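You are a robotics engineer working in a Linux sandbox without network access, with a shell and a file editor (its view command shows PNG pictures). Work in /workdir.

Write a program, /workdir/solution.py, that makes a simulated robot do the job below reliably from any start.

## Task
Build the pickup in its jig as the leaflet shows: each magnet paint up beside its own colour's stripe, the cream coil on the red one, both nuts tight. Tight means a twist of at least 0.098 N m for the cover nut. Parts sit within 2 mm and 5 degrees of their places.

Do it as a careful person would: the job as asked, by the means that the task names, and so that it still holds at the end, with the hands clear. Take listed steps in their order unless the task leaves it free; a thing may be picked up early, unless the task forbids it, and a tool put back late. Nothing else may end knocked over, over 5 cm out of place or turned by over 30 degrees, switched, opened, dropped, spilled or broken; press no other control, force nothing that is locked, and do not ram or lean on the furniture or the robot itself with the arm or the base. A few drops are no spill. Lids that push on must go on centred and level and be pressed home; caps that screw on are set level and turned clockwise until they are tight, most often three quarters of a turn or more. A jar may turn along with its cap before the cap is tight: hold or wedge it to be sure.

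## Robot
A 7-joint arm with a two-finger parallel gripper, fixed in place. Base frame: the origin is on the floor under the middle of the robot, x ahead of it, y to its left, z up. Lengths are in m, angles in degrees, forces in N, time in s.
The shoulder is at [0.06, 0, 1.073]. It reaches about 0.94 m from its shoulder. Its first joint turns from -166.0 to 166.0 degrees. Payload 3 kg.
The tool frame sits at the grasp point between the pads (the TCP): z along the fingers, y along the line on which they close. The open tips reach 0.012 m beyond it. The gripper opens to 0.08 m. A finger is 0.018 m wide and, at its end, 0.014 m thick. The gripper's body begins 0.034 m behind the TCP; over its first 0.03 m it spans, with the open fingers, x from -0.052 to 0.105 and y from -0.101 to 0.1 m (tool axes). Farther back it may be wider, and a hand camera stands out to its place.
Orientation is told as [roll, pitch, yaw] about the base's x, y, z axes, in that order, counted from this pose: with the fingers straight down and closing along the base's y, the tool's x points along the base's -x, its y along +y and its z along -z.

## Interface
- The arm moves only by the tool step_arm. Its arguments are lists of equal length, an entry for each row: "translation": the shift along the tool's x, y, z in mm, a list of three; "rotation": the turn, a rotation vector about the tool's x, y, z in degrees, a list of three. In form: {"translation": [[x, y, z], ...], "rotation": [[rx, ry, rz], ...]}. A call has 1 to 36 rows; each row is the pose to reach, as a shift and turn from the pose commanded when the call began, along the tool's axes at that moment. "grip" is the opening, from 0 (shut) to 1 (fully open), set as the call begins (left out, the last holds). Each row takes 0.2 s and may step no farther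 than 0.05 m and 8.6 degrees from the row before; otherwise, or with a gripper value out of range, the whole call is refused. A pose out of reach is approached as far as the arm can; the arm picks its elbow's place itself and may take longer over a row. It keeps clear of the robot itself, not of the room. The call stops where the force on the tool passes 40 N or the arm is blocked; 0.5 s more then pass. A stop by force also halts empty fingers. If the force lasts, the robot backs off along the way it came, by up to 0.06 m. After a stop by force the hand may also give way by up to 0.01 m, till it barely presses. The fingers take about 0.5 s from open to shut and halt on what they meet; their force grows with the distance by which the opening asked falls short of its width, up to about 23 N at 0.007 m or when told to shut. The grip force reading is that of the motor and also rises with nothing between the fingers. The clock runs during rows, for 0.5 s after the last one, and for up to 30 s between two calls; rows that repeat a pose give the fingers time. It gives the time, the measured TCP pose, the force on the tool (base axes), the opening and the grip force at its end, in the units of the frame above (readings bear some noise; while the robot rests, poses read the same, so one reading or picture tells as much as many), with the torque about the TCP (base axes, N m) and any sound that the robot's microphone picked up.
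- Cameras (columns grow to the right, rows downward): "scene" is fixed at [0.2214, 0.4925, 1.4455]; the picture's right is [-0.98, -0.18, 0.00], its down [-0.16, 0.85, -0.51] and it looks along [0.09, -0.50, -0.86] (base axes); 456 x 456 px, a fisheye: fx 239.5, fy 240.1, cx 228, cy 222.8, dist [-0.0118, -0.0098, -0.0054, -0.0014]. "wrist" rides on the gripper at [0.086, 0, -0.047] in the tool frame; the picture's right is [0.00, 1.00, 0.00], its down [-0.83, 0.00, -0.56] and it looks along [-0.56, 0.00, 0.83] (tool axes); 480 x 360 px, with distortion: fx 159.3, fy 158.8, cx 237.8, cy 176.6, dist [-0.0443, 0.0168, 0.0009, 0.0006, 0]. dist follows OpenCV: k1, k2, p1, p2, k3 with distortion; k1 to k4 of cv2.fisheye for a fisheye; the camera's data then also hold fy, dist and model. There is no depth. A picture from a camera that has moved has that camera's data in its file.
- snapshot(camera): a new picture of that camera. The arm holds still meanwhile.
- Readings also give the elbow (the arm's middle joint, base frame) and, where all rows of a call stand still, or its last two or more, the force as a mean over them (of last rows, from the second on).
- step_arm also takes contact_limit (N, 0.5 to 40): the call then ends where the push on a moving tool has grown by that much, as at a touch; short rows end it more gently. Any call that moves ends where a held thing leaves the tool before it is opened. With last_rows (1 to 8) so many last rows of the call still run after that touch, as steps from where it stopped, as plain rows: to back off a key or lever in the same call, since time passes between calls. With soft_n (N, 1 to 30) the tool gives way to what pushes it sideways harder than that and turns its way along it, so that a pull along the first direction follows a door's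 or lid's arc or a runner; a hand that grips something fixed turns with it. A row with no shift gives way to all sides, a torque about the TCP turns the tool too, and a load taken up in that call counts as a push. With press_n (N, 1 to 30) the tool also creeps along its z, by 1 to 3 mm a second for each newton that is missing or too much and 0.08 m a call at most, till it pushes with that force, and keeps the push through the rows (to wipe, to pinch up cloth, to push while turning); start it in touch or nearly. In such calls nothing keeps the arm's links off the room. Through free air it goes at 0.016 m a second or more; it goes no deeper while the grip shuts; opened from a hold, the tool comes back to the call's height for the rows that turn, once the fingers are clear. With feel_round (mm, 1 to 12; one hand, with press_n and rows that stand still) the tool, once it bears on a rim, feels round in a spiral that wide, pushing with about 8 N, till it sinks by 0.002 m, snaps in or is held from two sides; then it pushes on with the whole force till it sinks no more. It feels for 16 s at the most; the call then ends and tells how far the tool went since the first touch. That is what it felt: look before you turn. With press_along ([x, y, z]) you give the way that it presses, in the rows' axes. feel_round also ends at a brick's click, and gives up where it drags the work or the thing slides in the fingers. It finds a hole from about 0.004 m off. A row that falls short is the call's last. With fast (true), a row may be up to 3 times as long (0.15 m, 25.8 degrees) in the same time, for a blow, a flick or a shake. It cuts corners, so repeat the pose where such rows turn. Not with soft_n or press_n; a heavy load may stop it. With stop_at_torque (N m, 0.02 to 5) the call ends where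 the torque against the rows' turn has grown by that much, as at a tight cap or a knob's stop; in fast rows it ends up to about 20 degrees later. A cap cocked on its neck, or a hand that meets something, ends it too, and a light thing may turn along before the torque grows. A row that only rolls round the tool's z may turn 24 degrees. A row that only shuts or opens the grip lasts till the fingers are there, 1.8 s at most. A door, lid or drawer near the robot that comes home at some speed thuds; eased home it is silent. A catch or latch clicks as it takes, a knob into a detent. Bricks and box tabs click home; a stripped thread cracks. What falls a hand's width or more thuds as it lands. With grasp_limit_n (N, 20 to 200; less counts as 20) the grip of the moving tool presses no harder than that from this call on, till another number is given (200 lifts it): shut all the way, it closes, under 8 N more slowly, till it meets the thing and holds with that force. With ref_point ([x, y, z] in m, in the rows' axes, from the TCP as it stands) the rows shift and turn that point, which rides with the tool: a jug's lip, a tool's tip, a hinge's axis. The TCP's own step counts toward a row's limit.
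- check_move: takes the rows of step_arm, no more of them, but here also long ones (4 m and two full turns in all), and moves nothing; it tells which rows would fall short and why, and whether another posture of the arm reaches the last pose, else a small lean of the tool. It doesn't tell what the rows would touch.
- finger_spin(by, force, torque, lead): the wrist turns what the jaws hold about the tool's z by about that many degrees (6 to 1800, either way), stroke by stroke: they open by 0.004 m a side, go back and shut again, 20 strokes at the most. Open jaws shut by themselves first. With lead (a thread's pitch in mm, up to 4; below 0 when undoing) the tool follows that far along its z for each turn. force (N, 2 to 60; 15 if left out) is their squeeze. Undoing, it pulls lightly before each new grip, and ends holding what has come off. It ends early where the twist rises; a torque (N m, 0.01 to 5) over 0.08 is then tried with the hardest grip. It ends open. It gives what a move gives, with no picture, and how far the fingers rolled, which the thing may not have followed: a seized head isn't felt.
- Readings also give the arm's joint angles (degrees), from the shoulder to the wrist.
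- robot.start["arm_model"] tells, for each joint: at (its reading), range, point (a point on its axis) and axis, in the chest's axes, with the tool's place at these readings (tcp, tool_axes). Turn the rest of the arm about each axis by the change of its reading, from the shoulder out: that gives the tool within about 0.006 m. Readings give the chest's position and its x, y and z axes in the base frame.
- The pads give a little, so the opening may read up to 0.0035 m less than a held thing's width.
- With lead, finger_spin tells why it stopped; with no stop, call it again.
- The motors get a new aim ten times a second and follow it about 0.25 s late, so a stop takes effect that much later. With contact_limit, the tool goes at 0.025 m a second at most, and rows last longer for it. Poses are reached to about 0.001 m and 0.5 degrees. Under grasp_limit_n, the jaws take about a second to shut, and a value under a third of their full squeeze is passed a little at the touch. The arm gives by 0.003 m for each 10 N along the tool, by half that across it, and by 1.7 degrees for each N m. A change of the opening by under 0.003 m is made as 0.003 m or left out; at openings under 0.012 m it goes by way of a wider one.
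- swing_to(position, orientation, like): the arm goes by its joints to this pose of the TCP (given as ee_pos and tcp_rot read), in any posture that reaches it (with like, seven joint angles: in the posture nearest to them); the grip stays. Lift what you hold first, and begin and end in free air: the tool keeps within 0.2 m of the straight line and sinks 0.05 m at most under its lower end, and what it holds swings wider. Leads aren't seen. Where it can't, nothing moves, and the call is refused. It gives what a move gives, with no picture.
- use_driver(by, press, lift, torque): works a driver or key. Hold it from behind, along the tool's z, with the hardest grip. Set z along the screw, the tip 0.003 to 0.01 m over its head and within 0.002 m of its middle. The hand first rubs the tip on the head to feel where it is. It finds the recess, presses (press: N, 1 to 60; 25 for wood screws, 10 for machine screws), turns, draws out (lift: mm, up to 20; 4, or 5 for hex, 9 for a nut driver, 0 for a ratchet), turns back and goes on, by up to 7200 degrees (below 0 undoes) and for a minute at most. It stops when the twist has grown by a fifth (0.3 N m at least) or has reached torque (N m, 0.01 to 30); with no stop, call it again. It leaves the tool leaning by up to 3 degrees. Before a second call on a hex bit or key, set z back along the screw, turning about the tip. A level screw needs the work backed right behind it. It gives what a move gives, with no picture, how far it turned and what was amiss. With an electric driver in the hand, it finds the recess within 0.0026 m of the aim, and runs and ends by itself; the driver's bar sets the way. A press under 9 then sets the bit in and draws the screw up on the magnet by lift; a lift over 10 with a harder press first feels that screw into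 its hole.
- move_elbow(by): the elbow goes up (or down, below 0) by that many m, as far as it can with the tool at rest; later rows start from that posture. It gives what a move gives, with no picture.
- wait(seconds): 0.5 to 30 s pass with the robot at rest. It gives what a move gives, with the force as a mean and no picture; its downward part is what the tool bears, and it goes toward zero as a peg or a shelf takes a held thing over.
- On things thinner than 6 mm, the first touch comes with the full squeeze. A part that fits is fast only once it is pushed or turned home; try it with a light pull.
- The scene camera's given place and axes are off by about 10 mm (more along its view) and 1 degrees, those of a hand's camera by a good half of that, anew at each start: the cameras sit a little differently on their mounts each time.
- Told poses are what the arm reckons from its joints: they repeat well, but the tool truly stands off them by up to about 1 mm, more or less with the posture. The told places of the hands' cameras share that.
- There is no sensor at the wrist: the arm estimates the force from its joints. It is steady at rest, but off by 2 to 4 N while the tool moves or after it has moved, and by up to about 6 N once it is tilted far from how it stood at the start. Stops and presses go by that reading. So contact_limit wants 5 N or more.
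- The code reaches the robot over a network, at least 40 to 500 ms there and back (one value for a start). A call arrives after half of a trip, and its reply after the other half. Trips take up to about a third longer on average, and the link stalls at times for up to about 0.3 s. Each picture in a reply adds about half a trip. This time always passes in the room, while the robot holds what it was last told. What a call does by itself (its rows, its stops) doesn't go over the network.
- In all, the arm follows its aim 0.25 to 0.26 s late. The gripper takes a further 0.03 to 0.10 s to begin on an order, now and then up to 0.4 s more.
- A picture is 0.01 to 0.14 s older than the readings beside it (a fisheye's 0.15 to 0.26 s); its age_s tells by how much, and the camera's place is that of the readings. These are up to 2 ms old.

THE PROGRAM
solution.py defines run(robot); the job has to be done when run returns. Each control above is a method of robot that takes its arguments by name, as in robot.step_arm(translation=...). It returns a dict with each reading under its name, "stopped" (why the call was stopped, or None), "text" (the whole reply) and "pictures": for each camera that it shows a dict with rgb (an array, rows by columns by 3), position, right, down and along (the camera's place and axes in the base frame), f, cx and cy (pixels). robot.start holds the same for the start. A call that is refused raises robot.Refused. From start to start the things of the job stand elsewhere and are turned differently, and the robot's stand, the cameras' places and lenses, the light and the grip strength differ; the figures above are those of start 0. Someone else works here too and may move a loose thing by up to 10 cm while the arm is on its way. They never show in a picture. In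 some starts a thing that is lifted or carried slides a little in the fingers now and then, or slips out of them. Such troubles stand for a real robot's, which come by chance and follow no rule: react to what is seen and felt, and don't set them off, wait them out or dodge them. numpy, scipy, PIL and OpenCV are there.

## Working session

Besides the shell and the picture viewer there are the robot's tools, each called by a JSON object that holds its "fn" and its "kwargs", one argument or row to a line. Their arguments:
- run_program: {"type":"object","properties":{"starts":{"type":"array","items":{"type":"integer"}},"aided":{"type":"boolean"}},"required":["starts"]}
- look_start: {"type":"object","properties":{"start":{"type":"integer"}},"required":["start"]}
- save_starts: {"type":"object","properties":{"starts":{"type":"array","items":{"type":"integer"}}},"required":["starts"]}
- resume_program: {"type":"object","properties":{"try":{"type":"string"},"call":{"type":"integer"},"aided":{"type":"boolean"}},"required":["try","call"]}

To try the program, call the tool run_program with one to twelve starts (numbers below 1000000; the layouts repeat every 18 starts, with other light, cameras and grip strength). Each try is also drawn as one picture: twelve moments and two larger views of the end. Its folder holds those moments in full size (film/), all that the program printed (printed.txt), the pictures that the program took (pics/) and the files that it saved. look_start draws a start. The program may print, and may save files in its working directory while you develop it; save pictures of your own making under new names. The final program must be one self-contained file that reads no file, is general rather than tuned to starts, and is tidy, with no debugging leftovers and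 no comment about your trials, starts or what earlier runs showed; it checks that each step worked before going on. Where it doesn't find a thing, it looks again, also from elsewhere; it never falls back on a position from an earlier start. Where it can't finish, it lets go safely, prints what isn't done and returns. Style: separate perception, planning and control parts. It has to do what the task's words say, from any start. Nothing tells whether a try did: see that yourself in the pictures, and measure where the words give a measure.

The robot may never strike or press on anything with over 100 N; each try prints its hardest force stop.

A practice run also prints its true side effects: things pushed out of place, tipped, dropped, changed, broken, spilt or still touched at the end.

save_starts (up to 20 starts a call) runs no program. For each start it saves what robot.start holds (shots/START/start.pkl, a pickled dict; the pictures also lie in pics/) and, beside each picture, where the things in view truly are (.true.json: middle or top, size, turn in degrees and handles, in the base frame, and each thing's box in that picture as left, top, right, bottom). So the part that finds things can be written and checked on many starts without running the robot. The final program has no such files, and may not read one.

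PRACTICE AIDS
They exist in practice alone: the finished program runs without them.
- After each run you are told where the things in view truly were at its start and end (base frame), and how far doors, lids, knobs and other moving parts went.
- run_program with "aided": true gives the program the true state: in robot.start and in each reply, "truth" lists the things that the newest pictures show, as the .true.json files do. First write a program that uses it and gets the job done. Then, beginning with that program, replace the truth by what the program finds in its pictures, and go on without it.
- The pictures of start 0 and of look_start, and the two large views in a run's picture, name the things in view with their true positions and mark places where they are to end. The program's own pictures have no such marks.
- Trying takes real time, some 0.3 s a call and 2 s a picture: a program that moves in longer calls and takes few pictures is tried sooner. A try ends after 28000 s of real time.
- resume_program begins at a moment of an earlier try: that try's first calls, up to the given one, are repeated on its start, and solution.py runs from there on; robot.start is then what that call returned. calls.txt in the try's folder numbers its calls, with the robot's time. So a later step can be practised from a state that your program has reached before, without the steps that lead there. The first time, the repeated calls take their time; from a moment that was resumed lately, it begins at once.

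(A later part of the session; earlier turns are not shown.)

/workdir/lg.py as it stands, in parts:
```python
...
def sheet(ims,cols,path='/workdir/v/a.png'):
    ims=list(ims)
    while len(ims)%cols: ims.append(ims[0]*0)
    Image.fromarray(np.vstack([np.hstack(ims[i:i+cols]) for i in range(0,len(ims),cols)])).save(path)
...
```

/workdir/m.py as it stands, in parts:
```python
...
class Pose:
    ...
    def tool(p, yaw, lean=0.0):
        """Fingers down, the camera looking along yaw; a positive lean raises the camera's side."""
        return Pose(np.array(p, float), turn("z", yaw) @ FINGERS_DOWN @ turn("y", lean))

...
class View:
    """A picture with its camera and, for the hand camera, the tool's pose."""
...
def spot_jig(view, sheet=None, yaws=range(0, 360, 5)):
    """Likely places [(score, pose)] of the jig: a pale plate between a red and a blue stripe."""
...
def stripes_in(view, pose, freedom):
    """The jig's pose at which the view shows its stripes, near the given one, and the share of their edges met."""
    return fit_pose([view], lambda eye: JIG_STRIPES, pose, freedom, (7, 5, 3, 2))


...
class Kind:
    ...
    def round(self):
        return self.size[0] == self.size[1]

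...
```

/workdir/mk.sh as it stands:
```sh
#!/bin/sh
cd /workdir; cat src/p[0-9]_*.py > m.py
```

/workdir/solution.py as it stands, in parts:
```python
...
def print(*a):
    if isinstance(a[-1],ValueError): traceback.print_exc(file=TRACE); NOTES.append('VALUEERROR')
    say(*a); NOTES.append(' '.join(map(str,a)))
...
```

```bash
cd /workdir; cat src/p1_camera.py; sed -n 1,94p src/p2_view.py; cat src/p3_edges.py src/p4_jig.py src/p5_parts.py
```

```text
"""Builds the five-string pickup in its jig, following the leaflet.

The file has four parts: geometry of the work, perception, planning and control.
Lengths are in metres and angles in degrees, in the robot's base frame unless stated.
"""
from contextlib import suppress
from copy import copy
from dataclasses import dataclass, field, replace
from functools import cache, cached_property, lru_cache
from itertools import product

import cv2
import numpy as np
from scipy import ndimage
from scipy.optimize import least_squares
from scipy.spatial import KDTree
from scipy.spatial.transform import Rotation

MM = 0.001
UP = np.array([0.0, 0.0, 1.0])
BENCH_Z = 0.74
SHOULDER = np.array([0.06, 0.0, 1.073])

# The hand: nominal camera mount (columns: right, down, along) and fingers, in the tool frame.
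CAMERA_AT = np.array([0.086, 0.0, -0.047])
CAMERA_AXES = Rotation.from_euler("y", -34.15, degrees=True).as_matrix() @ np.array(
    [[0.0, -1.0, 0.0], [1.0, 0.0, 0.0], [0.0, 0.0, 1.0]])
FINGERS_DOWN = np.diag([-1.0, 1.0, -1.0])
TIP = 12.3 * MM
TOUCH = 0.7 * MM    # shut fingertips meet a thing this much before TIP says
FULL_GAP = 0.08


def turn(axis, degrees):
    return Rotation.from_euler(axis, degrees, degrees=True).as_matrix()


def wrap(angle, period=360.0):
    return (angle + period / 2) % period - period / 2


def heading(yaw):
    return np.array([np.cos(np.radians(yaw)), np.sin(np.radians(yaw)), 0.0])


def bearing(vector):
    return float(np.degrees(np.arctan2(vector[1], vector[0])))


def flat_distance(a, b):
    return float(np.hypot(a[0] - b[0], a[1] - b[1]))


@dataclass(frozen=True)
class Pose:
    """A rigid placement: origin p and axes R."""
    p: np.ndarray
    R: np.ndarray = field(default_factory=lambda: np.eye(3))

    @staticmethod
    def level(p, yaw=0.0):
        return Pose(np.array(p, float), turn("z", yaw))

    @staticmethod
    def tool(p, yaw, lean=0.0):
        """Fingers down, the camera looking along yaw; a positive lean raises the camera's side."""
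        return Pose(np.array(p, float), turn("z", yaw) @ FINGERS_DOWN @ turn("y", lean))

    def __matmul__(self, other):
        return Pose(self.p + self.R @ other.p, self.R @ other.R)

    def inverse(self):
        return Pose(-self.R.T @ self.p, self.R.T)

    def at(self, points):
        return np.asarray(points, float) @ self.R.T + self.p

    def local(self, points):
        return (np.asarray(points, float) - self.p) @ self.R

    def shifted(self, by):
        return Pose(self.p + by, self.R)

    def lifted(self, by):
        return self.shifted(by * UP)

    def at_height(self, z):
        return self.lifted(z - self.p[2])

    def towards(self, other, share):
        """The pose that lies this share of the way to another."""
        swing = Rotation.from_matrix(self.R.T @ other.R).as_rotvec()
        return Pose(self.p + share * (other.p - self.p), self.R @ Rotation.from_rotvec(share * swing).as_matrix())

    def angle_to(self, other):
        return float(np.degrees(Rotation.from_matrix(self.R.T @ other.R).magnitude()))

    @property
    def yaw(self):
        """Heading of the frame, read from its y axis, so that it suits parts and the tool alike."""
        return wrap(bearing(self.R[:, 1]) - 90.0)

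    @property
    def tilt(self):
        return float(np.degrees(np.arccos(min(1.0, abs(self.R[2, 2])))))


# ======================================================================================
# Perception: pictures
# ======================================================================================

@dataclass(frozen=True)
class Mount:
    """What is known of how the hand camera sits, beyond what its pictures' data tell."""
    told_at: np.ndarray = field(default_factory=CAMERA_AT.copy)       # its told place in the tool's frame
    error: Pose = field(default_factory=lambda: Pose(np.zeros(3)))    # the true camera in the told one's frame
    lift: float = 0.0                                                 # the arm's true height over the told one


class View:
    """A picture with its camera and, for the hand camera, the tool's pose."""

    def __init__(self, picture, mount=Mount(), gap=FULL_GAP):
        self.lens = picture
        self.gap = gap
        self.rgb = picture["rgb"].astype(np.float32)
        left, _, right = np.linalg.svd(np.array([picture[k] for k in ("right", "down", "along")], float).T)
        self.told = Pose(np.array(picture["position"], float), left @ right)
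        self.remount(mount)

    def remount(self, mount):
        told = self.told.lifted(mount.lift)
        self.tool = told @ Pose(mount.told_at, CAMERA_AXES).inverse()
        self.camera = told @ mount.error

    def project(self, points):
        q = self.camera.local(points)
        depth = np.maximum(q[..., 2], 1e-4)
        x, y = q[..., 0] / depth, q[..., 1] / depth
        r2 = x * x + y * y
        if self.lens["model"] == "fisheye":
            theta = np.arctan(np.sqrt(r2))
            bent = theta * (1 + sum(k * theta ** (2 * i + 2) for i, k in enumerate(self.lens["dist"])))
            x, y = (c * bent / np.sqrt(r2 + 1e-12) for c in (x, y))
        else:
            k1, k2, p1, p2, k3 = self.lens["dist"]
            radial = 1 + r2 * (k1 + r2 * (k2 + r2 * k3))
            x, y = (x * radial + 2 * p1 * x * y + p2 * (r2 + 2 * x * x),
                    y * radial + p1 * (r2 + 2 * y * y) + 2 * p2 * x * y)
        pixels = np.stack([self.lens["f"] * x + self.lens["cx"], self.lens["fy"] * y + self.lens["cy"]], -1)
        return np.clip(pixels, -5000, 5000)

    def sample(self, pixels):
        pixels = pixels.astype(np.float32)
        return cv2.remap(self.rgb, pixels[..., 0], pixels[..., 1], cv2.INTER_CUBIC, borderMode=cv2.BORDER_REPLICATE)

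    @cached_property
    def bench_tint(self):
        """Tint of the bare bench, which is the bluer part of what lies before the camera."""
        middle = Pose.level(self.camera.p + 0.1 * self.camera.R[:, 2]).at_height(BENCH_Z)
        colours, seen = Sheet(middle, 0.25, 0.25, 5 * MM).lay(self)
        tints = tint_of(colours)[seen]
        warmth = tints[:, 1] - tints[:, 2]
        return np.median(tints[warmth <= np.quantile(warmth, 0.3)], 0).astype(np.float32)

    def sees(self, points, margin=4):
        """Which points are in the picture and not behind the hand."""
        pixels = self.project(points)
        height, width = self.rgb.shape[:2]
        seen = ((pixels > margin) & (pixels < (width - 1 - margin, height - 1 - margin))).all(-1)
        if self.lens["model"] == "fisheye":
            return seen & (np.hypot(pixels[..., 0] - width / 2, pixels[..., 1] - height / 2) < 0.55 * width)
        eye = self.tool.local(self.camera.p)
        ray = self.tool.local(points) - eye
        ray = np.where(np.abs(ray) < 1e-9, 1e-9, ray)
        half = self.gap / 2
        hand = [((-0.04, -0.11, -0.08), (0.024, 0.11, -0.031))]
        for side in (-1, 1):
            hand += [((-0.011, side * (half - 0.002), -0.012), (0.011, side * (half + 0.016), TIP + 0.002)),
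                     ((-0.013, side * (half - 0.001), -0.04), (0.013, side * (half + 0.028), -0.006))]
        for one, other in hand:
            a, b = (np.array(one) - eye) / ray, (np.array(other) - eye) / ray
            enter, leave = np.minimum(a, b).max(-1), np.maximum(a, b).min(-1)
            seen &= ~((enter < leave) & (enter > 0) & (enter < 1))
        return seen


def nearest_views(views, point, count):
    """Of the views that show a point, the nearest ones."""
    return sorted((view for view in views if view.sees(point)),
                  key=lambda view: np.linalg.norm(view.camera.p - point))[:count]


def tint_of(rgb):
    """Log brightness, redness and blueness; exposure and colour cast only add constants to these."""
    red, green, blue = np.moveaxis(np.log(np.maximum(rgb, 0) + 8.0), -1, 0)
    return np.stack([(red + green + blue) / 3, red - green, blue - green], -1)


def ramp(value, low, high):
    return np.clip((value - low) / (high - low), 0.0, 1.0).astype(np.float32)
# ======================================================================================
# Perception: fitting outlines to pictures
# ======================================================================================

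@dataclass
class Edges:
    """Points on a thing's edges, with the way each runs and how the tint on its left differs from its right."""
    points: np.ndarray
    along: np.ndarray
    contrast: np.ndarray

    def __add__(self, other):
        return Edges(*(np.vstack(pair) for pair in zip(vars(self).values(), vars(other).values())))

    def only(self, keep):
        return Edges(*(column[keep] for column in vars(self).values()))

    def turned_from(self, eye):
        """Which points of a counter-clockwise rim lie on the side that faces away from `eye`."""
        return (np.cross(self.along, UP) * (self.points - eye)).sum(1) > 0

    def far_side(self, eye):
        return self.only(self.turned_from(eye))

    def near_side(self, eye):
        return self.only(~self.turned_from(eye))


BRIGHTER, DARKER = np.array([1.0, 0.0, 0.0]), np.array([-1.0, 0.0, 0.0])
REDDER, BLUER = np.array([0.0, 1.0, 0.0]), np.array([0.0, -0.7, 0.7])
WARMER, YELLOWER = -BLUER, np.array([0.0, 0.0, -1.0])
EITHER = np.zeros(3)


def stroke(corners, contrast, spacing=2.5, inset=1.2):
    """Edges along a chain of corners given in mm."""
    points, along = [], []
    for a, b in zip(np.array(corners[:-1], float), np.array(corners[1:], float)):
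        length = np.linalg.norm(b - a)
        for s in np.linspace(inset, length - inset, max(2, round(length / spacing))):
            points.append((a + (b - a) * s / length) * MM)
            along.append((b - a) / length)
    return Edges(np.array(points), np.array(along), np.tile(contrast, (len(points), 1)))


def oblong(x, y, z, length, width, contrast):
    corners = [(x + i * length / 2, y + j * width / 2, z) for i, j in ((-1, -1), (1, -1), (1, 1), (-1, 1), (-1, -1))]
    return joined([stroke(corners[k:k + 2], contrast, spacing=min(3.0, (length, width)[k % 2] / 8)) for k in range(4)])


def ring(x, y, z, radius, contrast, count=24, arc=(0, 360)):
    angle = np.radians(np.linspace(*arc, count, endpoint=False) + (arc[1] - arc[0]) / count / 2)
    points = np.c_[x + radius * np.cos(angle), y + radius * np.sin(angle), np.full(count, z)] * MM
    return Edges(points, np.c_[-np.sin(angle), np.cos(angle), 0 * angle], np.tile(contrast, (count, 1)))


def flanks(x, y, low, high, radius, eye, contrast):
    """The two sides of an upright cylinder, as seen from `eye`."""
    towards = eye / MM - (x, y, 0)
    spread = np.degrees(np.arccos(radius / max(np.hypot(*towards[:2]), radius)))
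    right, left = (np.array([x, y, 0]) + radius * heading(bearing(towards) + way * spread) for way in (1, -1))
    return (stroke([right + low * UP, right + high * UP], contrast, spacing=1.5)
            + stroke([left + high * UP, left + low * UP], contrast, spacing=1.5))


def joined(edges):
    return sum(edges[1:], edges[0])


@dataclass
class Trace:
    """Where a picture shows a thing's edges: for each model point the pixel, the normal and a weight."""
    view: View
    points: np.ndarray
    pixels: np.ndarray
    normals: np.ndarray
    weights: np.ndarray

    def misfit(self, pose):
        return ((self.view.project(pose.at(self.points)) - self.pixels) * self.normals).sum(1)


def trace_edges(view, edges, pose, reach):
    """Looks across each projected edge, `reach` pixels either way, for the step of the right kind."""
    edges = edges.only(view.sees(pose.at(edges.points)))
    if not len(edges.points):
        return Trace(view, edges.points, np.zeros((0, 2)), np.zeros((0, 2)), np.zeros(0))
    pixels = view.project(pose.at(edges.points))
    tangent = view.project(pose.at(edges.points + 1e-4 * edges.along)) - pixels
    tangent /= np.linalg.norm(tangent, axis=1, keepdims=True) + 1e-12
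    normals = np.c_[tangent[:, 1], -tangent[:, 0]]
    steps = np.arange(-round(4 * reach) - 8, round(4 * reach) + 9) / 4
    across = pixels[:, None] + steps[:, None] * normals[:, None]
    profile = sum(view.sample(across + k * tangent[:, None]) for k in (-1, 0, 1)) / 3
    profile = ndimage.gaussian_filter1d(profile, 2.4, axis=1)
    slope = np.linalg.norm(np.gradient(profile, 0.25, axis=1), axis=2)
    change = (np.gradient(tint_of(profile), axis=1) * edges.contrast[:, None]).sum(2)
    crest = (slope >= np.roll(slope, 1, 1)) & (slope > np.roll(slope, -1, 1)) & (change >= 0) & (np.abs(steps) <= reach)
    merit = np.where(crest, slope * np.exp(-0.5 * (steps / reach) ** 2), 0.0)
    row, best = np.arange(len(pixels)), np.clip(merit.argmax(1), 1, len(steps) - 2)
    before, peak, after = (slope[row, best + k] for k in (-1, 0, 1))
    offset = steps[best] + np.clip((before - after) / np.minimum(before - 2 * peak + after, -1e-6), -2, 2) / 8
    return Trace(view, edges.points, pixels + offset[:, None] * normals, normals,
                 np.where(merit.max(1) > 0, peak / (peak + 4.0), 0.0))


def nudged(pose, change):
    """The pose shifted (mm) and turned (degrees) along its own axes."""
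    return pose @ Pose(np.array(change[:3]) * MM, Rotation.from_rotvec(change[3:], degrees=True).as_matrix())


def fit_pose(views, outline, pose, freedom, reaches=(3.0, 2.0, 1.5)):
    """Fits `outline(eye)` to the views, with such doubt on each axis; gives the pose and the share of edges met."""
    free = np.flatnonzero(freedom)
    doubt = np.array(freedom, float)[free]

    def posed(values):
        change = np.zeros(6)
        change[free] = values
        return nudged(pose, change)

    def traces(values, reach):
        now = posed(values)
        return [trace_edges(view, outline(now.local(view.camera.p)), now, reach) for view in views]

    values = np.zeros(len(free))
    for reach in reaches:
        found = traces(values, reach)

        def residuals(values):
            misfits = np.concatenate([trace.misfit(posed(values)) * trace.weights for trace in found])
            tempered = np.sign(misfits) * reach / 4 * np.sqrt(np.log1p((4 * misfits / reach) ** 2))
            return np.r_[tempered, 0.5 * values / doubt]

        values = least_squares(residuals, values, max_nfev=25).x
    return posed(values), share_met(views, outline, posed(values))


def share_met(views, outline, pose):
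    """The share of the outline's points at which the views show an edge."""
    traces = [trace_edges(view, outline(pose.local(view.camera.p)), pose, 2.5) for view in views]
    met = np.concatenate([(np.abs(trace.misfit(pose)) < 0.8) & (trace.weights > 0.25) for trace in traces])
    return float(met.sum() / max(len(met), 12))


# ======================================================================================
# Perception: the jig, and the hand camera's true mount
# ======================================================================================

JIG_Z = BENCH_Z + 12 * MM
JIG_STRIPES = oblong(0, -43, 0, 120, 10, REDDER) + oblong(0, 43, 0, 120, 10, BLUER)


def bench_frame(jig):
    """The jig's frame on the bench top, turned so that y points away from the robot."""
    return Pose.level(jig.p, jig.yaw + 180 * (jig.R[:, 1] @ (jig.p - SHOULDER) < 0)).at_height(BENCH_Z)


def spot_jig(view, sheet=None, yaws=range(0, 360, 5)):
    """Likely places [(score, pose)] of the jig: a pale plate between a red and a blue stripe."""
    if sheet is None:
        middle = view.camera.p + 0.45 * view.camera.R[:, 2]
        sheet = Sheet(Pose.level([middle[0], middle[1], JIG_Z]), 0.6, 0.6, 4 * MM)
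    colours, seen = sheet.lay(view)
    tint = tint_of(colours)
    light, red, blue = np.moveaxis(tint, -1, 0) * seen
    layers = dict(light=light, red=red, blue=blue - red, seen=seen)

    def score(mean):
        def over(layer, *box):
            return mean(layer, *box) / np.maximum(mean("seen", *box), 0.2)

        plate, near, far = (0, 0, 130, 44), (0, -43, 116, 7), (0, 43, 116, 7)
        ends = (over("red", -80, -43, 20, 7) + over("red", 80, -43, 20, 7)) / 2
        cues = [over("red", *near) - np.maximum(over("red", *plate), ends), over("blue", *far) - over("blue", *plate),
                over("light", *plate) - np.maximum(over("light", *far), over("light", *near)) + 0.2]
        shown = np.minimum.reduce([mean("seen", *box) for box in (plate, near, far)])
        return (0.7 * np.minimum.reduce(cues) + 0.3 * cues[0]) * ramp(shown, 0.3, 0.7)

    return sheet.search(layers, score, yaws, count=3, apart=0.1)


def anchored(view, jig):
    """The view, moved to where the jig's stripes show that it was taken."""
    seen, met = fit_pose([view], lambda eye: JIG_STRIPES, jig, (1, 1, 0.7, 0.25, 0.25, 0.25), (5, 3, 2))
    correction, moved = jig @ seen.inverse(), copy(view)
    moved.camera, moved.tool = correction @ view.camera, correction @ view.tool
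    return moved if met > 0.6 and np.linalg.norm(moved.tool.p - view.tool.p) < 2.5 * MM else view


def stripes_in(view, pose, freedom):
    """The jig's pose at which the view shows its stripes, near the given one, and the share of their edges met."""
    return fit_pose([view], lambda eye: JIG_STRIPES, pose, freedom, (7, 5, 3, 2))


def told_place(views, readings):
    """The camera's told place in the tool's frame, from the tool's readings; these may be off by a level shift."""
    terms = np.vstack([np.c_[view.tool.R, np.eye(3)] for view in views] + [[0, 0, 0, 0, 0, 3]])
    offsets = np.concatenate([view.told.p - reading for view, reading in zip(views, readings)] + [[0]])
    return np.linalg.lstsq(terms, offsets, rcond=None)[0][:3]


def calibrate(views, readings, jig):
    """The mount and jig pose that explain the views best, and how many of these bear them out."""
    told_at = told_place(views, readings)

    def unpack(values):
        return (Mount(told_at, nudged(Pose(np.zeros(3)), values[:6]), values[6] * MM),
                nudged(jig.at_height(JIG_Z), np.r_[values[7:9], 0, 0, 0, values[9]]))

    def misfits(values, traces):
        mount, pose = unpack(values)
        for view in views:
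            view.remount(mount)
        return np.concatenate([trace.misfit(pose) * trace.weights for trace in traces] + [[1.5 * values[6]]])

    values = np.zeros(10)
    for spread in (12 * MM, 0, 0):
        traces, pose = [], unpack(values)[1]
        misfits(values, traces)
        for view in views:
            starts = [spot_jig(view, Sheet(pose.lifted(by), 0.14, 0.1, 1.5 * MM), range(-4, 5, 2))[0][1]
                      for by in (-spread, 0, spread)] if spread else [pose]
            fits = [stripes_in(view, start, (10, 10, 10, 1, 1, 5)) for start in starts]
            seen, met = max(fits, key=lambda fit: fit[1])
            if met > 0.6:
                traces.append(trace_edges(view, JIG_STRIPES, seen, 1.5))
        for tolerance in (2.0, 0.4):
            values = least_squares(misfits, values, args=(traces,), loss="soft_l1", f_scale=tolerance).x
    misfits(values, traces)
    mount, pose = unpack(values)
    return mount, pose, sum(np.median(np.abs(trace.misfit(pose))) < 0.7 for trace in traces)

# ======================================================================================
# Perception: what the parts look like (mm, from the middle of each part's underside)
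# ======================================================================================

STUD_XS = (-61.0, 61.0)
ROW_Y = 12.8
HOLE_XS = (-36, -18, 0, 18, 36)


def studs_outline(eye):
    return joined([flanks(x, 0, 10, 23.1, 4.4, eye, YELLOWER) + ring(x, 0, 23.1, 4.4, YELLOWER).far_side(eye)
                   for x in STUD_XS])


def baseplate_outline(eye):
    rim = oblong(0, 0, 14.2, 100.6, 52.6, EITHER).far_side(eye)
    foot = oblong(0, 0, 0, 100.6, 52.6, EITHER).near_side(eye)
    return (rim.only((np.abs(rim.points[:, 0]) > 17 * MM) & (np.abs(rim.points[:, 1]) > 9 * MM))
            + foot.only(np.abs(foot.points[:, 1]) > 9 * MM) + studs_outline(eye))


def magnet_outline(paint):
    return lambda eye: oblong(0, 0, 6.1, 94.0, 19.4, paint)


def coil_outline(shade):
    def outline(eye):
        top = oblong(0, 0, 14.2, 95.3, 22.4, shade)
        top = top.only((np.abs(top.points[:, 0]) < 37 * MM) | (np.abs(top.points[:, 1]) < 3 * MM))
        holes = [ring(x, 0, 14.2, 4.95, DARKER) for x in HOLE_XS]
        return joined([top if shade is BRIGHTER else top.far_side(eye)] + holes)
    return outline


def cover_outline(eye):
    sides = oblong(0, 0, 16.6, 105.1, 57.6, DARKER).far_side(eye) + oblong(0, 0, 0, 105.1, 57.6, DARKER).near_side(eye)
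    holes = [ring(x, y, 16.6, 5.57, DARKER, 16) for x in HOLE_XS for y in (-ROW_Y, ROW_Y)]
    holes += [ring(x, 0, 16.6, 2.6, EITHER, 12) for x in STUD_XS]
    return joined([sides.only(np.abs(sides.points[:, 1]) > 17 * MM)] + holes)


def nut_outline(eye):
    return ring(0, 0, 11, 7.5, BRIGHTER + YELLOWER, 32) + ring(0, 0, 11, 2.2, DARKER, 12)


def tumbled_nut_outline(eye):
    """From the nut's middle, whichever way up it is."""
    face = np.copysign(5.5, eye[2])
    return (ring(0, 0, face, 7.5, EITHER) + ring(0, 0, face, 2.2, DARKER, 12)
            + ring(0, 0, -face, 7.5, EITHER).near_side(eye) + flanks(0, 0, -5.5, 5.5, 7.5, eye, YELLOWER))


def lying_pole_outline(eye):
    return oblong(0, 0, 7.5, 20, 7.2, WARMER)


def rest_outline(eye):
    return oblong(0, 0, 5, 120, 96, WARMER).far_side(eye) + oblong(0, 0, 0, 120, 96, WARMER).near_side(eye)


def holder_outline(eye):
    return joined([ring(k * 33, y, 16, 5.3, DARKER, 12) for k in range(-2, 3) for y in (-18, 18)])


def bar(material, length, width):
    """Pattern of a bar: terms (weight, material, x, y, length, width)."""
    return [(1, material, 0, 0, length - 3, width - 3)] + [
        term for side in (-1, 1) for term in ((-0.3, material, 0, side * (width / 2 + 5), length, 4),
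                                              (-0.2, material, side * (length / 2 + 5), 0, 4, width))]


def spot(material, diameter):
    """Pattern of a disc."""
    return [(1.45, material, 0, 0, 0.7 * diameter, 0.7 * diameter), (-1.5, material, 0, 0, 2 * diameter, 2 * diameter)]


@dataclass(frozen=True, eq=False)
class Kind:
    name: str
    size: tuple
    outline: object = None
    pattern: list = ()
    face: float = 15     # the height at which the pattern shows
    blocks: list = ()    # (x, y, length, width, top), where the plain box of `size` is too coarse
    body: tuple = ()     # its size without its ears

    @property
    def round(self):
        return self.size[0] == self.size[1]

    @property
    def small(self):
        return self.size[0] <= 20

    @property
    def part(self):
        """The kind of part that it is, however it lies."""
        return POLE if self is LYING_POLE else self

    @property
    def solid(self):
        return self.blocks or [(0, 0, *self.size)]

    @cached_property
    def tops(self):
        """Points (m) spread over the upper faces."""
        points = np.array([(x + along, y + across, top) for x, y, length, width, top in self.solid
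                           for along in np.linspace(-length / 2, length / 2, int(length / 3) + 2)
                           for across in np.linspace(-width / 2, width / 2, int(width / 3) + 2)])
        if self.round:
            points[:, :2] /= np.maximum(2 * np.linalg.norm(points[:, :2], axis=1, keepdims=True) / self.size[0], 1)
        return points * MM

    @property
    def half(self):
        """Half the size of the body, in m."""
        return np.array(self.body or self.size) * MM / 2

    @cache
    def skin(self, grown=0.0):
        """Points all over the body, from its middle, and their outward normals, as long as their areas (mm2)."""
        half = self.half / MM + grown
        spacing = max(2.0, np.sqrt(8 * half @ np.roll(half, 1) / 450))
        points, normals = [], []
        for axis, side in product(range(3), (-1, 1)):
            ticks = [np.arange(1 - count, count, 2) / count for count in np.ceil(2 * half / spacing)]
            ticks[axis] = [side]
            face = np.array(list(product(*ticks))) * half
            outward, area = np.tile(side * np.eye(3)[axis], (len(face), 1)), 4 * half.prod() / half[axis] / len(face)
            radius = np.linalg.norm(face[:, :2], axis=1, keepdims=True)
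            if self.round and axis < 2:
                outward, area = face * (1, 1, 0) / radius, area * np.pi / 4
                face = face * UP + half[0] * outward
            keep = (radius[:, 0] < half[0]) | (axis < 2) | (not self.round)
            points.append(face[keep] * MM)
            normals.append(outward[keep] * area)
        return np.vstack(points), np.vstack(normals)


def mirrored(*blocks):
    """The blocks with their mirror images in both axes."""
    return sorted({(i * x, j * y, *size) for x, y, *size in blocks for i in (-1, 1) for j in (-1, 1)})


BASEPLATE = Kind("baseplate", (136, 52.6, 36), baseplate_outline,
                 bar("pale", 101, 53) + [(0.4, "brass", x, 0, 10, 10) for x in STUD_XS], 8,
                 mirrored((0, 0, 101, 53, 2), (59.5, 0, 17, 16, 2), (33.6, 25.5, 33.6, 1.8, 14.2),
                          (33.6, 0, 33.6, 1.8, 14.2), (49.5, 0, 1.8, 53, 14.2), (61, 0, 9, 9, 23.1), (61, 0, 4, 4, 36)),
                 body=(101, 53, 14.2))
RED_MAGNET = Kind("red magnet", (96, 22, 6), magnet_outline(REDDER), bar("red", 94, 20), 6)
BLUE_MAGNET = Kind("blue magnet", (96, 22, 6), magnet_outline(BLUER), bar("blue", 94, 20), 6)
MAGNETS = (RED_MAGNET, BLUE_MAGNET)
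CREAM_COIL = Kind("cream coil", (96, 22.4, 14), coil_outline(BRIGHTER),
                  bar("pale", 96, 23) + [(-0.1, "pale", x, 0, 5, 5) for x in HOLE_XS] + [(0.3, "pale", 0, 0, 90, 20)])
BLACK_COIL = Kind("black coil", (96, 22.4, 14), coil_outline(DARKER), bar("dark", 96, 23))
COILS = (CREAM_COIL, BLACK_COIL)
COVER = Kind("cover", (142, 57.6, 16.6), cover_outline, [(1, "dark", 0, 0, 101, 54)] + [
    (weight, "dark", side * x, side * y, length, width) for side in (-1, 1)
    for weight, x, y, length, width in ((-0.3, 0, 35, 105, 4), (0.1, 62, 0, 12, 12))], 15,
             [(0, 0, 106, 58, 16.6), (0, 0, 142, 26, 16.6)], body=(105, 57.6, 16.6))
REST = Kind("magnet rest", (120, 96, 14), rest_outline, bar("wood or paint", 120, 96), 8,
            mirrored((0, 0, 120, 96, 5), (29, 0, 8, 96, 14)))
HOLDER = Kind("pole holder", (170, 76, 16), holder_outline, bar("wood", 170, 76))
JIG = Kind("jig", (186, 100, 12), blocks=mirrored((0, 0, 186, 100, 12), (37, 29.8, 22, 5, 17), (71, 0, 5, 24, 17)))
NUT = Kind("nut", (15, 15, 11), nut_outline, spot("brass", 15), 11)
POLE = Kind("pole piece", (9.5, 9.5, 20), face=20)
LYING_POLE = Kind("lying pole piece", (20, 9.5, 9.5), lying_pole_outline, bar("steel", 20, 9), 8)


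@dataclass(eq=False)
class Thing:
    kind: Kind
    pose: Pose
    belief: float = 1.0

    @property
    def top(self):
        return self.pose.p[2] + self.kind.size[2] * MM

    def matches(self, other):
        return self.kind is other.kind and np.linalg.norm(self.pose.p - other.pose.p) < 5 * MM

    def plan(self, sheet, margin=0.0):
        """The cells under each of its blocks, with the height of the block's top."""
        return [(sheet.covered(self.pose @ Pose.level([x * MM, y * MM, 0]), length + 2 * margin, width + 2 * margin),
                 self.pose.p[2] + top * MM) for x, y, length, width, top in self.kind.solid]

    def footprint(self, sheet, margin=0.0):
        return np.any([cells for cells, _ in self.plan(sheet, margin)], 0)


def footprints(things, sheet, margin=0.0):
    return np.any([sheet.blank()] + [thing.footprint(sheet, margin) for thing in things], 0)
```

```bash
cd /workdir; sh mk.sh; cp -r src src_v10; cp m.py solution.py; awk 'length>120' m.py; python - <<'E'
import ast,re,collections
s=open('/workdir/m.py').read(); t=ast.parse(s)
names=collections.Counter(re.findall(r'[A-Za-z_]\w*',s))
defs=set()
for n in ast.walk(t):
    if isinstance(n,(ast.FunctionDef,ast.ClassDef)): defs.add(n.name)
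    elif isinstance(n,ast.Name) and isinstance(n.ctx,ast.Store): defs.add(n.id)
    elif isinstance(n,ast.alias): defs.add(n.asname or n.name)
    elif isinstance(n,ast.Attribute) and isinstance(n.ctx,ast.Store): defs.add(n.attr)
print([d for d in defs if names[d]<2])
print(re.findall(r'\n{4,}',s).__len__(), len(s.splitlines()))
for m_ in re.finditer(r'(\n*)# ={20,}\n# [A-Z]',s): print(len(m_.group(1)),end=' ')
E
grep -n -i -E "truth|open\(|pickle|trial|start [0-9]" m.py
```

```text
['__add__', '__matmul__']
1 2415
3 3 3 2 3 3 1 3 3 5 3 3 
```

```bash
cd /workdir; python - <<'E'
import glob
for k,p in enumerate(sorted(glob.glob('src/p[0-9]_*.py'))):
    s=open(p).read().strip('\n')+'\n'
    open(p,'w').write(('\n\n' if k else '')+s)
E
sh mk.sh; rm -rf src_v10; cp -r src src_v10; cp m.py solution.py; python -c "
import re;s=open('m.py').read();print([len(m.group(1)) for m in re.finditer(r'(\n*)# ={20,}\n# [A-Z]',s)],len(re.findall(r'\n{4,}',s)));import solution"; md5sum solution.py
```

```text
[3, 3, 3, 3, 3, 3, 3, 3, 3, 3, 3, 3] 0
ee17aa4b0240b2c64fb4f29b10c86540  solution.py
```

{"fn": "run_program", "kwargs": {
  "starts": [1099,1100,1101,1102,1103,1104]
}}

```text
start 1099: the program ran to its end; ended at 1855 s after 848 calls; force stops 0; side effects: none; picture: runs/062_start1099/film.png
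truly, at the start (base frame, m): baseplate middle [0.262, 0.376, 0.758], turned -153.0 degrees; red magnet middle [0.202, 0.631, 0.757], turned -42.0 degrees; cream coil middle [0.36, 0.245, 0.747], turned 34.0 degrees; blue magnet middle [0.238, 0.672, 0.757], turned -42.0 degrees; black coil middle [0.523, 0.336, 0.747], turned -173.0 degrees; pole piece middle [0.148, 0.387, 0.75], turned -150.0 degrees; pole piece middle [0.385, 0.626, 0.75], turned -118.0 degrees; pole piece middle [0.292, 0.581, 0.75], turned 114.0 degrees; pole piece middle [0.129, 0.772, 0.75], turned 140.0 degrees; pole piece middle [0.017, 0.636, 0.75], turned 35.0 degrees; pole piece middle [0.369, 0.567, 0.75], turned -177.0 degrees; pole piece middle [0.107, 0.457, 0.75], turned 2.0 degrees; pole piece middle [0.325, 0.508, 0.762], turned 40.0 degrees; pole piece middle [0.139, 0.626, 0.75], turned 107.0 degrees; pole piece middle [0.384, 0.561, 0.745], turned 139.0 degrees; pickup cover middle [0.458, 0.498, 0.748], turned 129.0 degrees
truly, at the end (base frame, m): baseplate middle [0.352, 0.473, 0.77], turned -45.0 degrees; pickup cover middle [0.352, 0.472, 0.769], turned 136.0 degrees; cover nut middle [0.308, 0.515, 0.783], turned 90.0 degrees; cover nut middle [0.395, 0.43, 0.783], turned 145.0 degrees; pickup leaflet middle [0.502, 0.726, 0.873], turned -53.0 degrees; magnet rest middle [0.22, 0.651, 0.747], turned -42.0 degrees; pole holder middle [0.147, 0.557, 0.748], turned -45.0 degrees; burnt valve middle [0.587, 0.209, 0.786], turned -45.0 degrees; valve holder middle [0.587, 0.209, 0.75], turned -41.0 degrees
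The pickup is built.

start 1100: the program ran to its end; ended at 1523 s after 860 calls; force stops 0; side effects: none; picture: runs/062_start1100/film.png
truly, at the start (base frame, m): baseplate middle [0.467, 0.143, 0.758], turned -57.0 degrees; red magnet middle [0.447, 0.437, 0.757], turned -38.0 degrees; cream coil middle [0.676, -0.031, 0.747], turned -66.0 degrees; blue magnet middle [0.48, 0.479, 0.757], turned -38.0 degrees; black coil middle [0.591, 0.067, 0.747], turned 93.0 degrees; pole piece middle [0.314, 0.457, 0.75], turned -130.0 degrees; pole piece middle [0.243, 0.38, 0.75], turned 52.0 degrees; pole piece middle [0.579, 0.397, 0.75], turned 39.0 degrees; pole piece middle [0.345, 0.207, 0.75], turned 108.0 degrees; pole piece middle [0.349, 0.447, 0.75], turned -108.0 degrees; pole piece middle [0.408, 0.226, 0.75], turned -31.0 degrees; pickup cover middle [0.736, 0.166, 0.748], turned -37.0 degrees; cover nut middle [0.722, 0.334, 0.745], turned -80.0 degrees; pole holder middle [0.359, 0.345, 0.748], turned -45.0 degrees; magnet rest middle [0.463, 0.458, 0.747], turned -38.0 degrees; pickup leaflet middle [0.736, 0.512, 0.873], turned -44.0 degrees
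truly, at the end (base frame, m): baseplate middle [0.564, 0.26, 0.77], turned -45.0 degrees; pickup cover middle [0.565, 0.26, 0.769], turned -45.0 degrees; cover nut middle [0.521, 0.303, 0.783], turned -6.0 degrees; cover nut middle [0.608, 0.218, 0.783], turned -22.0 degrees; pickup leaflet middle [0.736, 0.512, 0.873], turned -44.0 degrees; magnet rest middle [0.463, 0.458, 0.747], turned -38.0 degrees; pole holder middle [0.359, 0.345, 0.748], turned -45.0 degrees; burnt valve middle [0.799, -0.003, 0.786], turned -45.0 degrees; valve holder middle [0.799, -0.003, 0.75], turned -41.0 degrees
Setback: the cover stops short of its seat
The pickup is built.

start 1101: the program ran to its end; ended at 210 s after 293 calls; force stops 0; side effects: none; picture: runs/062_start1101/film.png
truly, at the start (base frame, m): baseplate middle [0.593, 0.153, 0.758], turned 21.0 degrees; red magnet middle [0.747, 0.446, 0.757], turned -103.0 degrees; cream coil middle [0.606, -0.092, 0.747], turned 38.0 degrees; blue magnet middle [0.8, 0.434, 0.757], turned -103.0 degrees; black coil middle [0.619, 0.032, 0.747], turned 122.0 degrees; pole piece middle [0.6, 0.518, 0.75], turned 31.0 degrees; pole piece middle [0.564, 0.249, 0.75], turned 94.0 degrees; pole piece middle [0.655, 0.23, 0.75], turned 152.0 degrees; pole piece middle [0.579, 0.325, 0.75], turned 46.0 degrees; pole piece middle [0.566, 0.485, 0.75], turned -107.0 degrees; pole piece middle [0.558, -0.019, 0.75], turned 164.0 degrees; pickup cover middle [0.753, -0.033, 0.748], turned 82.0 degrees; cage nut middle [0.697, -0.291, 0.905], turned -90.0 degrees; rectifier valve middle [0.697, -0.329, 0.843], turned -90.0 degrees; burnt valve middle [0.713, -0.167, 0.786], turned -90.0 degrees; valve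 cage middle [0.697, -0.385, 0.864], turned -90.0 degrees
truly, at the end (base frame, m): baseplate middle [0.593, 0.153, 0.758], turned 21.0 degrees; red magnet middle [0.747, 0.446, 0.757], turned -103.0 degrees; cream coil middle [0.606, -0.092, 0.747], turned 38.0 degrees; blue magnet middle [0.8, 0.434, 0.757], turned -103.0 degrees; black coil middle [0.619, 0.032, 0.747], turned 122.0 degrees; pickup cover middle [0.753, -0.033, 0.748], turned 82.0 degrees
Setback: the arm finds no way over the bench
Setback: the arm finds no way over the bench
Setback: the arm finds no way over the bench
Setback: the arm finds no way over the bench
Setback: the arm finds no way over the bench
Setback: the arm finds no way over the bench
Setback: the arm finds no way over the bench
Setback: the arm finds no way over the bench
Setback: the arm finds no way over the bench
Setback: the arm finds no way over the bench
Setback: the arm finds no way over the bench
Setback: the arm finds no way over the bench
Setback: the arm finds no way over the bench
Setback: the arm finds no way over the bench
Setback: the arm finds no way over the bench
Setback: the arm finds no way over the bench
Setback: the arm finds no way over the bench
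Setback: the arm finds no way over the bench
Setback: the arm finds no way over the bench
Setback: the arm finds no way over the bench
Not done: fitting a baseplate, fitting a red magnet, fitting a blue magnet, fitting a black coil, fitting a cream coil, fitting a pole piece, fitting a pole piece, fitting a pole piece, fitting a pole piece, fitting a pole piece, fitting a pole piece, fitting a pole piece, fitting a pole piece, fitting a pole piece, fitting a pole piece, fitting a cover, fitting a nut, fitting a nut

start 1102: the program ran to its end; ended at 1952 s after 1076 calls; force stops 0; side effects: none; picture: runs/062_start1102/film.png
truly, at the start (base frame, m): baseplate middle [0.28, 0.476, 0.758], turned 61.0 degrees; red magnet middle [0.297, 0.791, 0.757], turned -23.0 degrees; cream coil middle [0.387, 0.346, 0.747], turned -100.0 degrees; blue magnet middle [0.317, 0.84, 0.757], turned -23.0 degrees; black coil middle [0.495, 0.38, 0.747], turned -51.0 degrees; pole piece middle [0.431, 0.642, 0.75], turned 177.0 degrees; pole piece middle [0.404, 0.702, 0.75], turned 45.0 degrees; pole piece middle [0.369, 0.621, 0.762], turned -4.0 degrees; pole piece middle [0.374, 0.544, 0.762], turned 123.0 degrees; pole piece middle [0.409, 0.538, 0.762], turned 162.0 degrees; pole piece middle [0.378, 0.723, 0.75], turned 107.0 degrees; pole piece middle [0.268, 0.589, 0.75], turned 45.0 degrees; pickup cover middle [0.572, 0.451, 0.748], turned -64.0 degrees; cover nut middle [0.595, 0.574, 0.745], turned 33.0 degrees; cover nut middle [0.679, 0.366, 0.745], turned -108.0 degrees; cage nut middle [0.699, 0.216, 0.905], turned -45.0 degrees
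truly, at the end (base frame, m): pickup cover middle [0.388, 0.578, 0.769], turned -45.0 degrees; cover nut middle [0.345, 0.621, 0.783], turned 83.0 degrees; cover nut middle [0.431, 0.535, 0.783], turned 140.0 degrees; pickup leaflet middle [0.67, 0.736, 0.873], turned -51.0 degrees; magnet rest middle [0.304, 0.816, 0.747], turned -23.0 degrees; pole holder middle [0.183, 0.663, 0.748], turned -45.0 degrees; burnt valve middle [0.622, 0.315, 0.786], turned -45.0 degrees; valve holder middle [0.622, 0.315, 0.75], turned -41.0 degrees
Setback: the hand can't get at the nut
Setback: the hand can't get at the nut
Setback: the hand can't get at the nut
Setback: the hand can't get at the nut
The pickup is built.

start 1103: the program ran to its end; ended at 1852 s after 910 calls; force stops 0; side effects: none; picture: runs/062_start1103/film.png
truly, at the start (base frame, m): baseplate middle [0.504, 0.247, 0.758], turned -96.0 degrees; red magnet middle [0.734, 0.499, 0.757], turned -91.0 degrees; cream coil middle [0.515, 0.011, 0.747], turned 144.0 degrees; blue magnet middle [0.788, 0.498, 0.757], turned -91.0 degrees; black coil middle [0.491, 0.119, 0.747], turned -177.0 degrees; pole piece middle [0.632, 0.613, 0.75], turned -81.0 degrees; pole piece middle [0.747, 0.315, 0.75], turned -144.0 degrees; pole piece middle [0.456, 0.492, 0.75], turned 73.0 degrees; pole piece middle [0.47, 0.576, 0.75], turned 99.0 degrees; pole piece middle [0.447, 0.44, 0.75], turned -151.0 degrees; pole piece middle [0.434, 0.207, 0.75], turned 161.0 degrees; pole piece middle [0.674, 0.502, 0.75], turned 57.0 degrees; pole piece middle [0.562, 0.37, 0.75], turned 102.0 degrees; pickup cover middle [0.668, 0.08, 0.748], turned -56.0 degrees; burnt valve middle [0.613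, -0.067, 0.786], turned -90.0 degrees; cage nut middle [0.597, -0.191, 0.905], turned -90.0 degrees
truly, at the end (base frame, m): baseplate middle [0.633, 0.285, 0.77], turned -90.0 degrees; pickup cover middle [0.633, 0.285, 0.769], turned -89.0 degrees; cover nut middle [0.632, 0.346, 0.783], turned -16.0 degrees; cover nut middle [0.634, 0.224, 0.783], turned 29.0 degrees; pickup leaflet middle [0.929, 0.192, 0.873], turned -101.0 degrees; magnet rest middle [0.762, 0.501, 0.747], turned -92.0 degrees; pole holder middle [0.548, 0.49, 0.748], turned -90.0 degrees; burnt valve middle [0.613, -0.067, 0.786], turned -90.0 degrees; valve holder middle [0.613, -0.067, 0.75], turned -86.0 degrees
Setback: the cover stops short of its seat
The pickup is built.

start 1104: the program ran to its end; ended at 1356 s after 791 calls; force stops 0; side effects: none; picture: runs/062_start1104/film.png
truly, at the start (base frame, m): baseplate middle [0.356, 0.314, 0.758], turned -5.0 degrees; red magnet middle [0.379, 0.57, 0.757], turned -45.0 degrees; cream coil middle [0.629, 0.083, 0.747], turned 78.0 degrees; blue magnet middle [0.417, 0.608, 0.757], turned -45.0 degrees; black coil middle [0.49, 0.202, 0.747], turned -70.0 degrees; pole piece middle [0.506, 0.292, 0.75], turned -4.0 degrees; pole piece middle [0.607, 0.362, 0.75], turned 49.0 degrees; pole piece middle [0.514, 0.358, 0.762], turned -43.0 degrees; pole piece middle [0.244, 0.403, 0.75], turned 52.0 degrees; pole piece middle [0.628, 0.464, 0.75], turned 179.0 degrees; pole piece middle [0.315, 0.561, 0.75], turned -2.0 degrees; pole piece middle [0.511, 0.405, 0.762], turned 64.0 degrees; pole piece middle [0.563, 0.528, 0.75], turned 15.0 degrees; pole piece middle [0.594, 0.428, 0.75], turned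 -125.0 degrees; pole piece middle [0.542, 0.14, 0.75], turned -133.0 degrees; pickup cover middle [0.645, 0.262, 0.748], turned -58.0 degrees
truly, at the end (base frame, m): baseplate middle [0.494, 0.402, 0.77], turned -45.0 degrees; pickup cover middle [0.494, 0.402, 0.769], turned 135.0 degrees; cover nut middle [0.537, 0.359, 0.783], turned 4.0 degrees; cover nut middle [0.45, 0.444, 0.783], turned -131.0 degrees; pickup leaflet middle [0.75, 0.584, 0.873], turned -49.0 degrees; magnet rest middle [0.398, 0.589, 0.747], turned -45.0 degrees; pole holder middle [0.288, 0.486, 0.748], turned -45.0 degrees; burnt valve middle [0.728, 0.139, 0.786], turned -45.0 degrees; valve holder middle [0.728, 0.139, 0.75], turned -41.0 degrees
The pickup is built.
```

```bash
cd /workdir; head -60 runs/062_start1101/calls.txt | cut -c1-260; ls runs/062_start1101/pics | head; ls runs/062_start1101/pics | wc -l
```

```text
1 0.1 s snapshot
2 1.4 s snapshot
3 5.4 s swing_to
4 6.6 s step_arm
5 6.7 s snapshot
6 9.4 s swing_to
7 10.3 s swing_to
8 11.4 s swing_to
9 14.8 s swing_to
10 17.4 s swing_to
11 19.9 s swing_to
12 20.6 s snapshot
13 21.9 s snapshot
14 24.9 s swing_to
15 25.7 s swing_to
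16 26.6 s swing_to
17 27.4 s swing_to
18 28.5 s swing_to
19 29.3 s swing_to
20 29.9 s snapshot
21 31.0 s snapshot
22 33.1 s swing_to
23 33.9 s swing_to
24 34.8 s swing_to
25 35.6 s swing_to
26 36.5 s swing_to
27 37.4 s swing_to
28 37.9 s snapshot
29 39.0 s snapshot
30 41.1 s swing_to
31 42.0 s swing_to
32 42.8 s swing_to
33 43.6 s swing_to
34 44.5 s swing_to
35 45.3 s swing_to
36 45.9 s snapshot
37 47.1 s snapshot
38 49.2 s swing_to
39 50.0 s swing_to
40 50.9 s swing_to
41 51.7 s swing_to
42 52.6 s swing_to
43 53.5 s swing_to
44 54.1 s snapshot
45 55.2 s snapshot
46 57.2 s swing_to
47 58.1 s swing_to
48 59.0 s swing_to
49 59.8 s swing_to
50 60.7 s swing_to
51 61.6 s swing_to
52 62.2 s snapshot
53 63.4 s snapshot
54 65.5 s swing_to
55 66.4 s swing_to
56 67.2 s swing_to
57 68.1 s swing_to
58 69.0 s swing_to
59 69.8 s swing_to
60 70.7 s snapshot
000_scene.json
000_scene.png
000_wrist.json
000_wrist.png
001_wrist.json
001_wrist.png
002_scene.json
002_scene.png
006_wrist.json
006_wrist.png
86
```

View /workdir/runs/062_start1101/film.png

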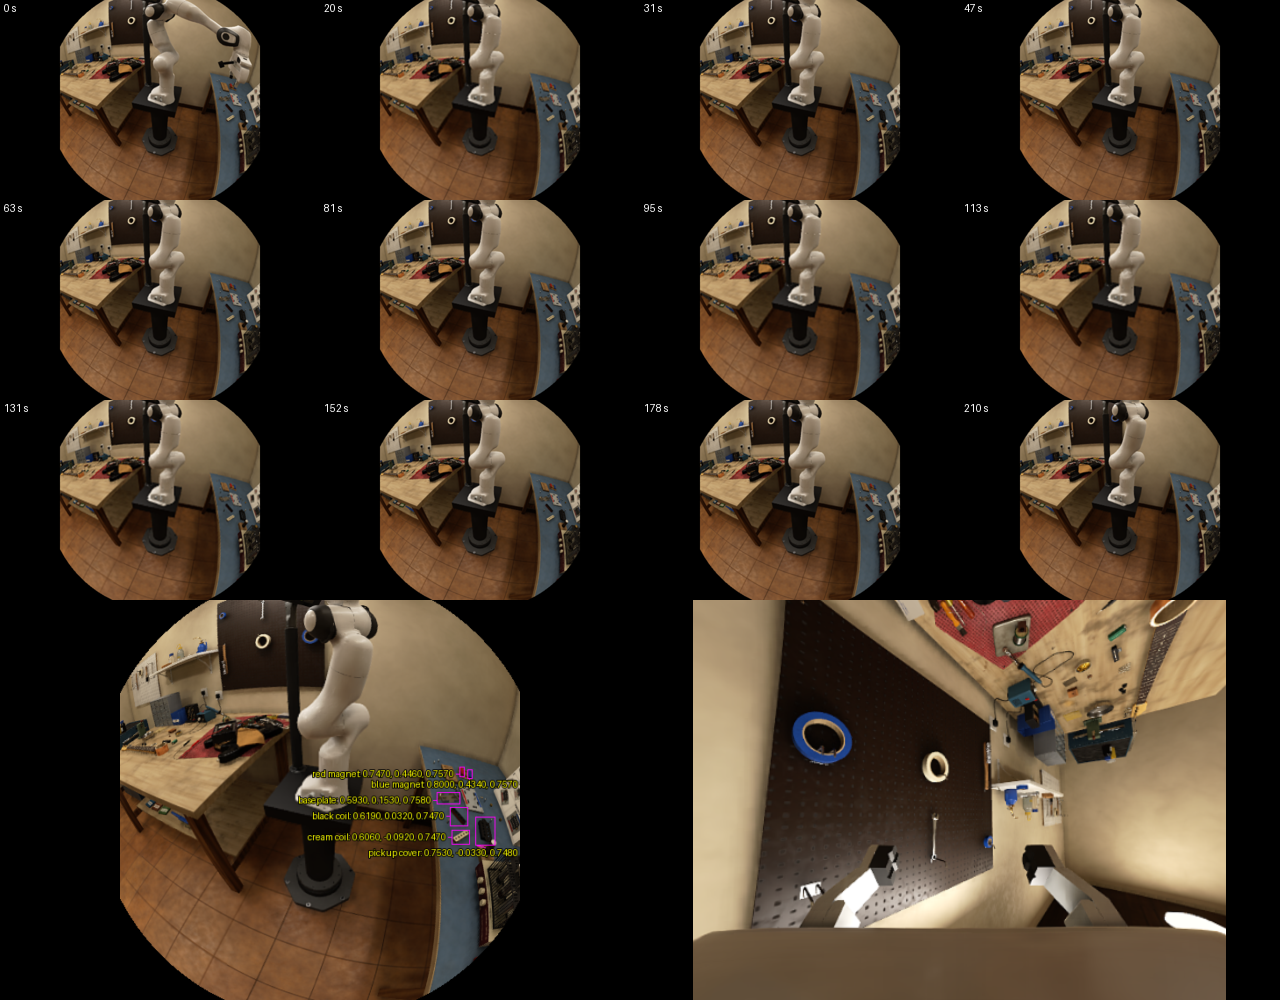

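{"fn": "save_starts", "kwargs": {
  "starts": [1101]
}}

```text
shots/1101: start.pkl, pics/000_scene.true.json, pics/000_wrist.true.json
```

```bash
cd /workdir; ls runs/062_start1101/pics | head -14; cat runs/062_start1101/pics/006_wrist.json; cat > t98.py <<'E'
from lg import *
import json
def load(d,name):
    j=json.load(open(f'{d}/pics/{name}.json')); j['rgb']=np.array(Image.open(f'{d}/pics/{name}.png').convert('RGB')); return j
if __name__=='__main__':
    d='runs/062_start1101'; ims=[]
    for n in ('001_wrist','002_scene','006_wrist'):
        v=View(load(d,n)); s=spot_jig(v); print(n,v.tool.p,[(round(a,2),p.p.round(3),round(p.yaw)) for a,p in s])
        if 'wrist' in n:
            for a,p in s:
                q,met=stripes_in(v,p,(10,10,10,0,0,5)); print('   ',round(a,2),q.p,round(q.yaw),round(met,2))
        ims.append(cv2.resize(v.rgb.astype(np.uint8),(600,450)))
    sheet(ims,2)
E
python t98.py
```

```text
000_scene.json
000_scene.png
000_wrist.json
000_wrist.png
001_wrist.json
001_wrist.png
002_scene.json
002_scene.png
006_wrist.json
006_wrist.png
020_wrist.json
020_wrist.png
021_scene.json
021_scene.png
{"position": [0.4914, -0.4869, 1.0959], "right": [0.7477, 0.664, 0.0028], "down": [0.5481, -0.6196, 0.5617], "along": [0.3747, -0.4185, -0.8273], "f": 159.3, "cx": 237.8, "cy": 176.6, "fy": 158.8, "dist": [-0.0443, 0.0168, 0.0009, 0.0006, 0], "model": "radial", "age_s": 0.13}001_wrist [ 0.459 -0.158  1.085] [(0.58, array([ 0.714, -0.566,  0.752]), 10), (0.51, array([ 0.614, -0.626,  0.752]), 110), (0.48, array([ 0.786, -0.638,  0.752]), -90)]
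    0.58 [ 0.697 -0.578  0.755] -1 0.37
    0.51 [ 0.596 -0.609  0.758] 100 0.38
    0.48 [ 0.828 -0.63   0.742] -95 0.43
002_scene [ 0.204 -0.6    1.2  ] [(0.32, array([-0.212,  0.182,  0.752]), -45), (0.28, array([-0.244,  0.278,  0.752]), -85), (0.25, array([ 0.652, -0.342,  0.752]), 45)]
006_wrist [ 0.549 -0.551  1.049] [(0.46, array([ 0.648, -0.563,  0.752]), 40), (0.45, array([ 0.796, -0.631,  0.752]), -105), (0.32, array([ 0.64 , -0.663,  0.752]), 130)]
    0.46 [ 0.659 -0.558  0.747] 32 0.29
    0.45 [ 0.805 -0.638  0.754] -95 0.27
    0.32 [ 0.638 -0.654  0.75 ] 131 0.28
```

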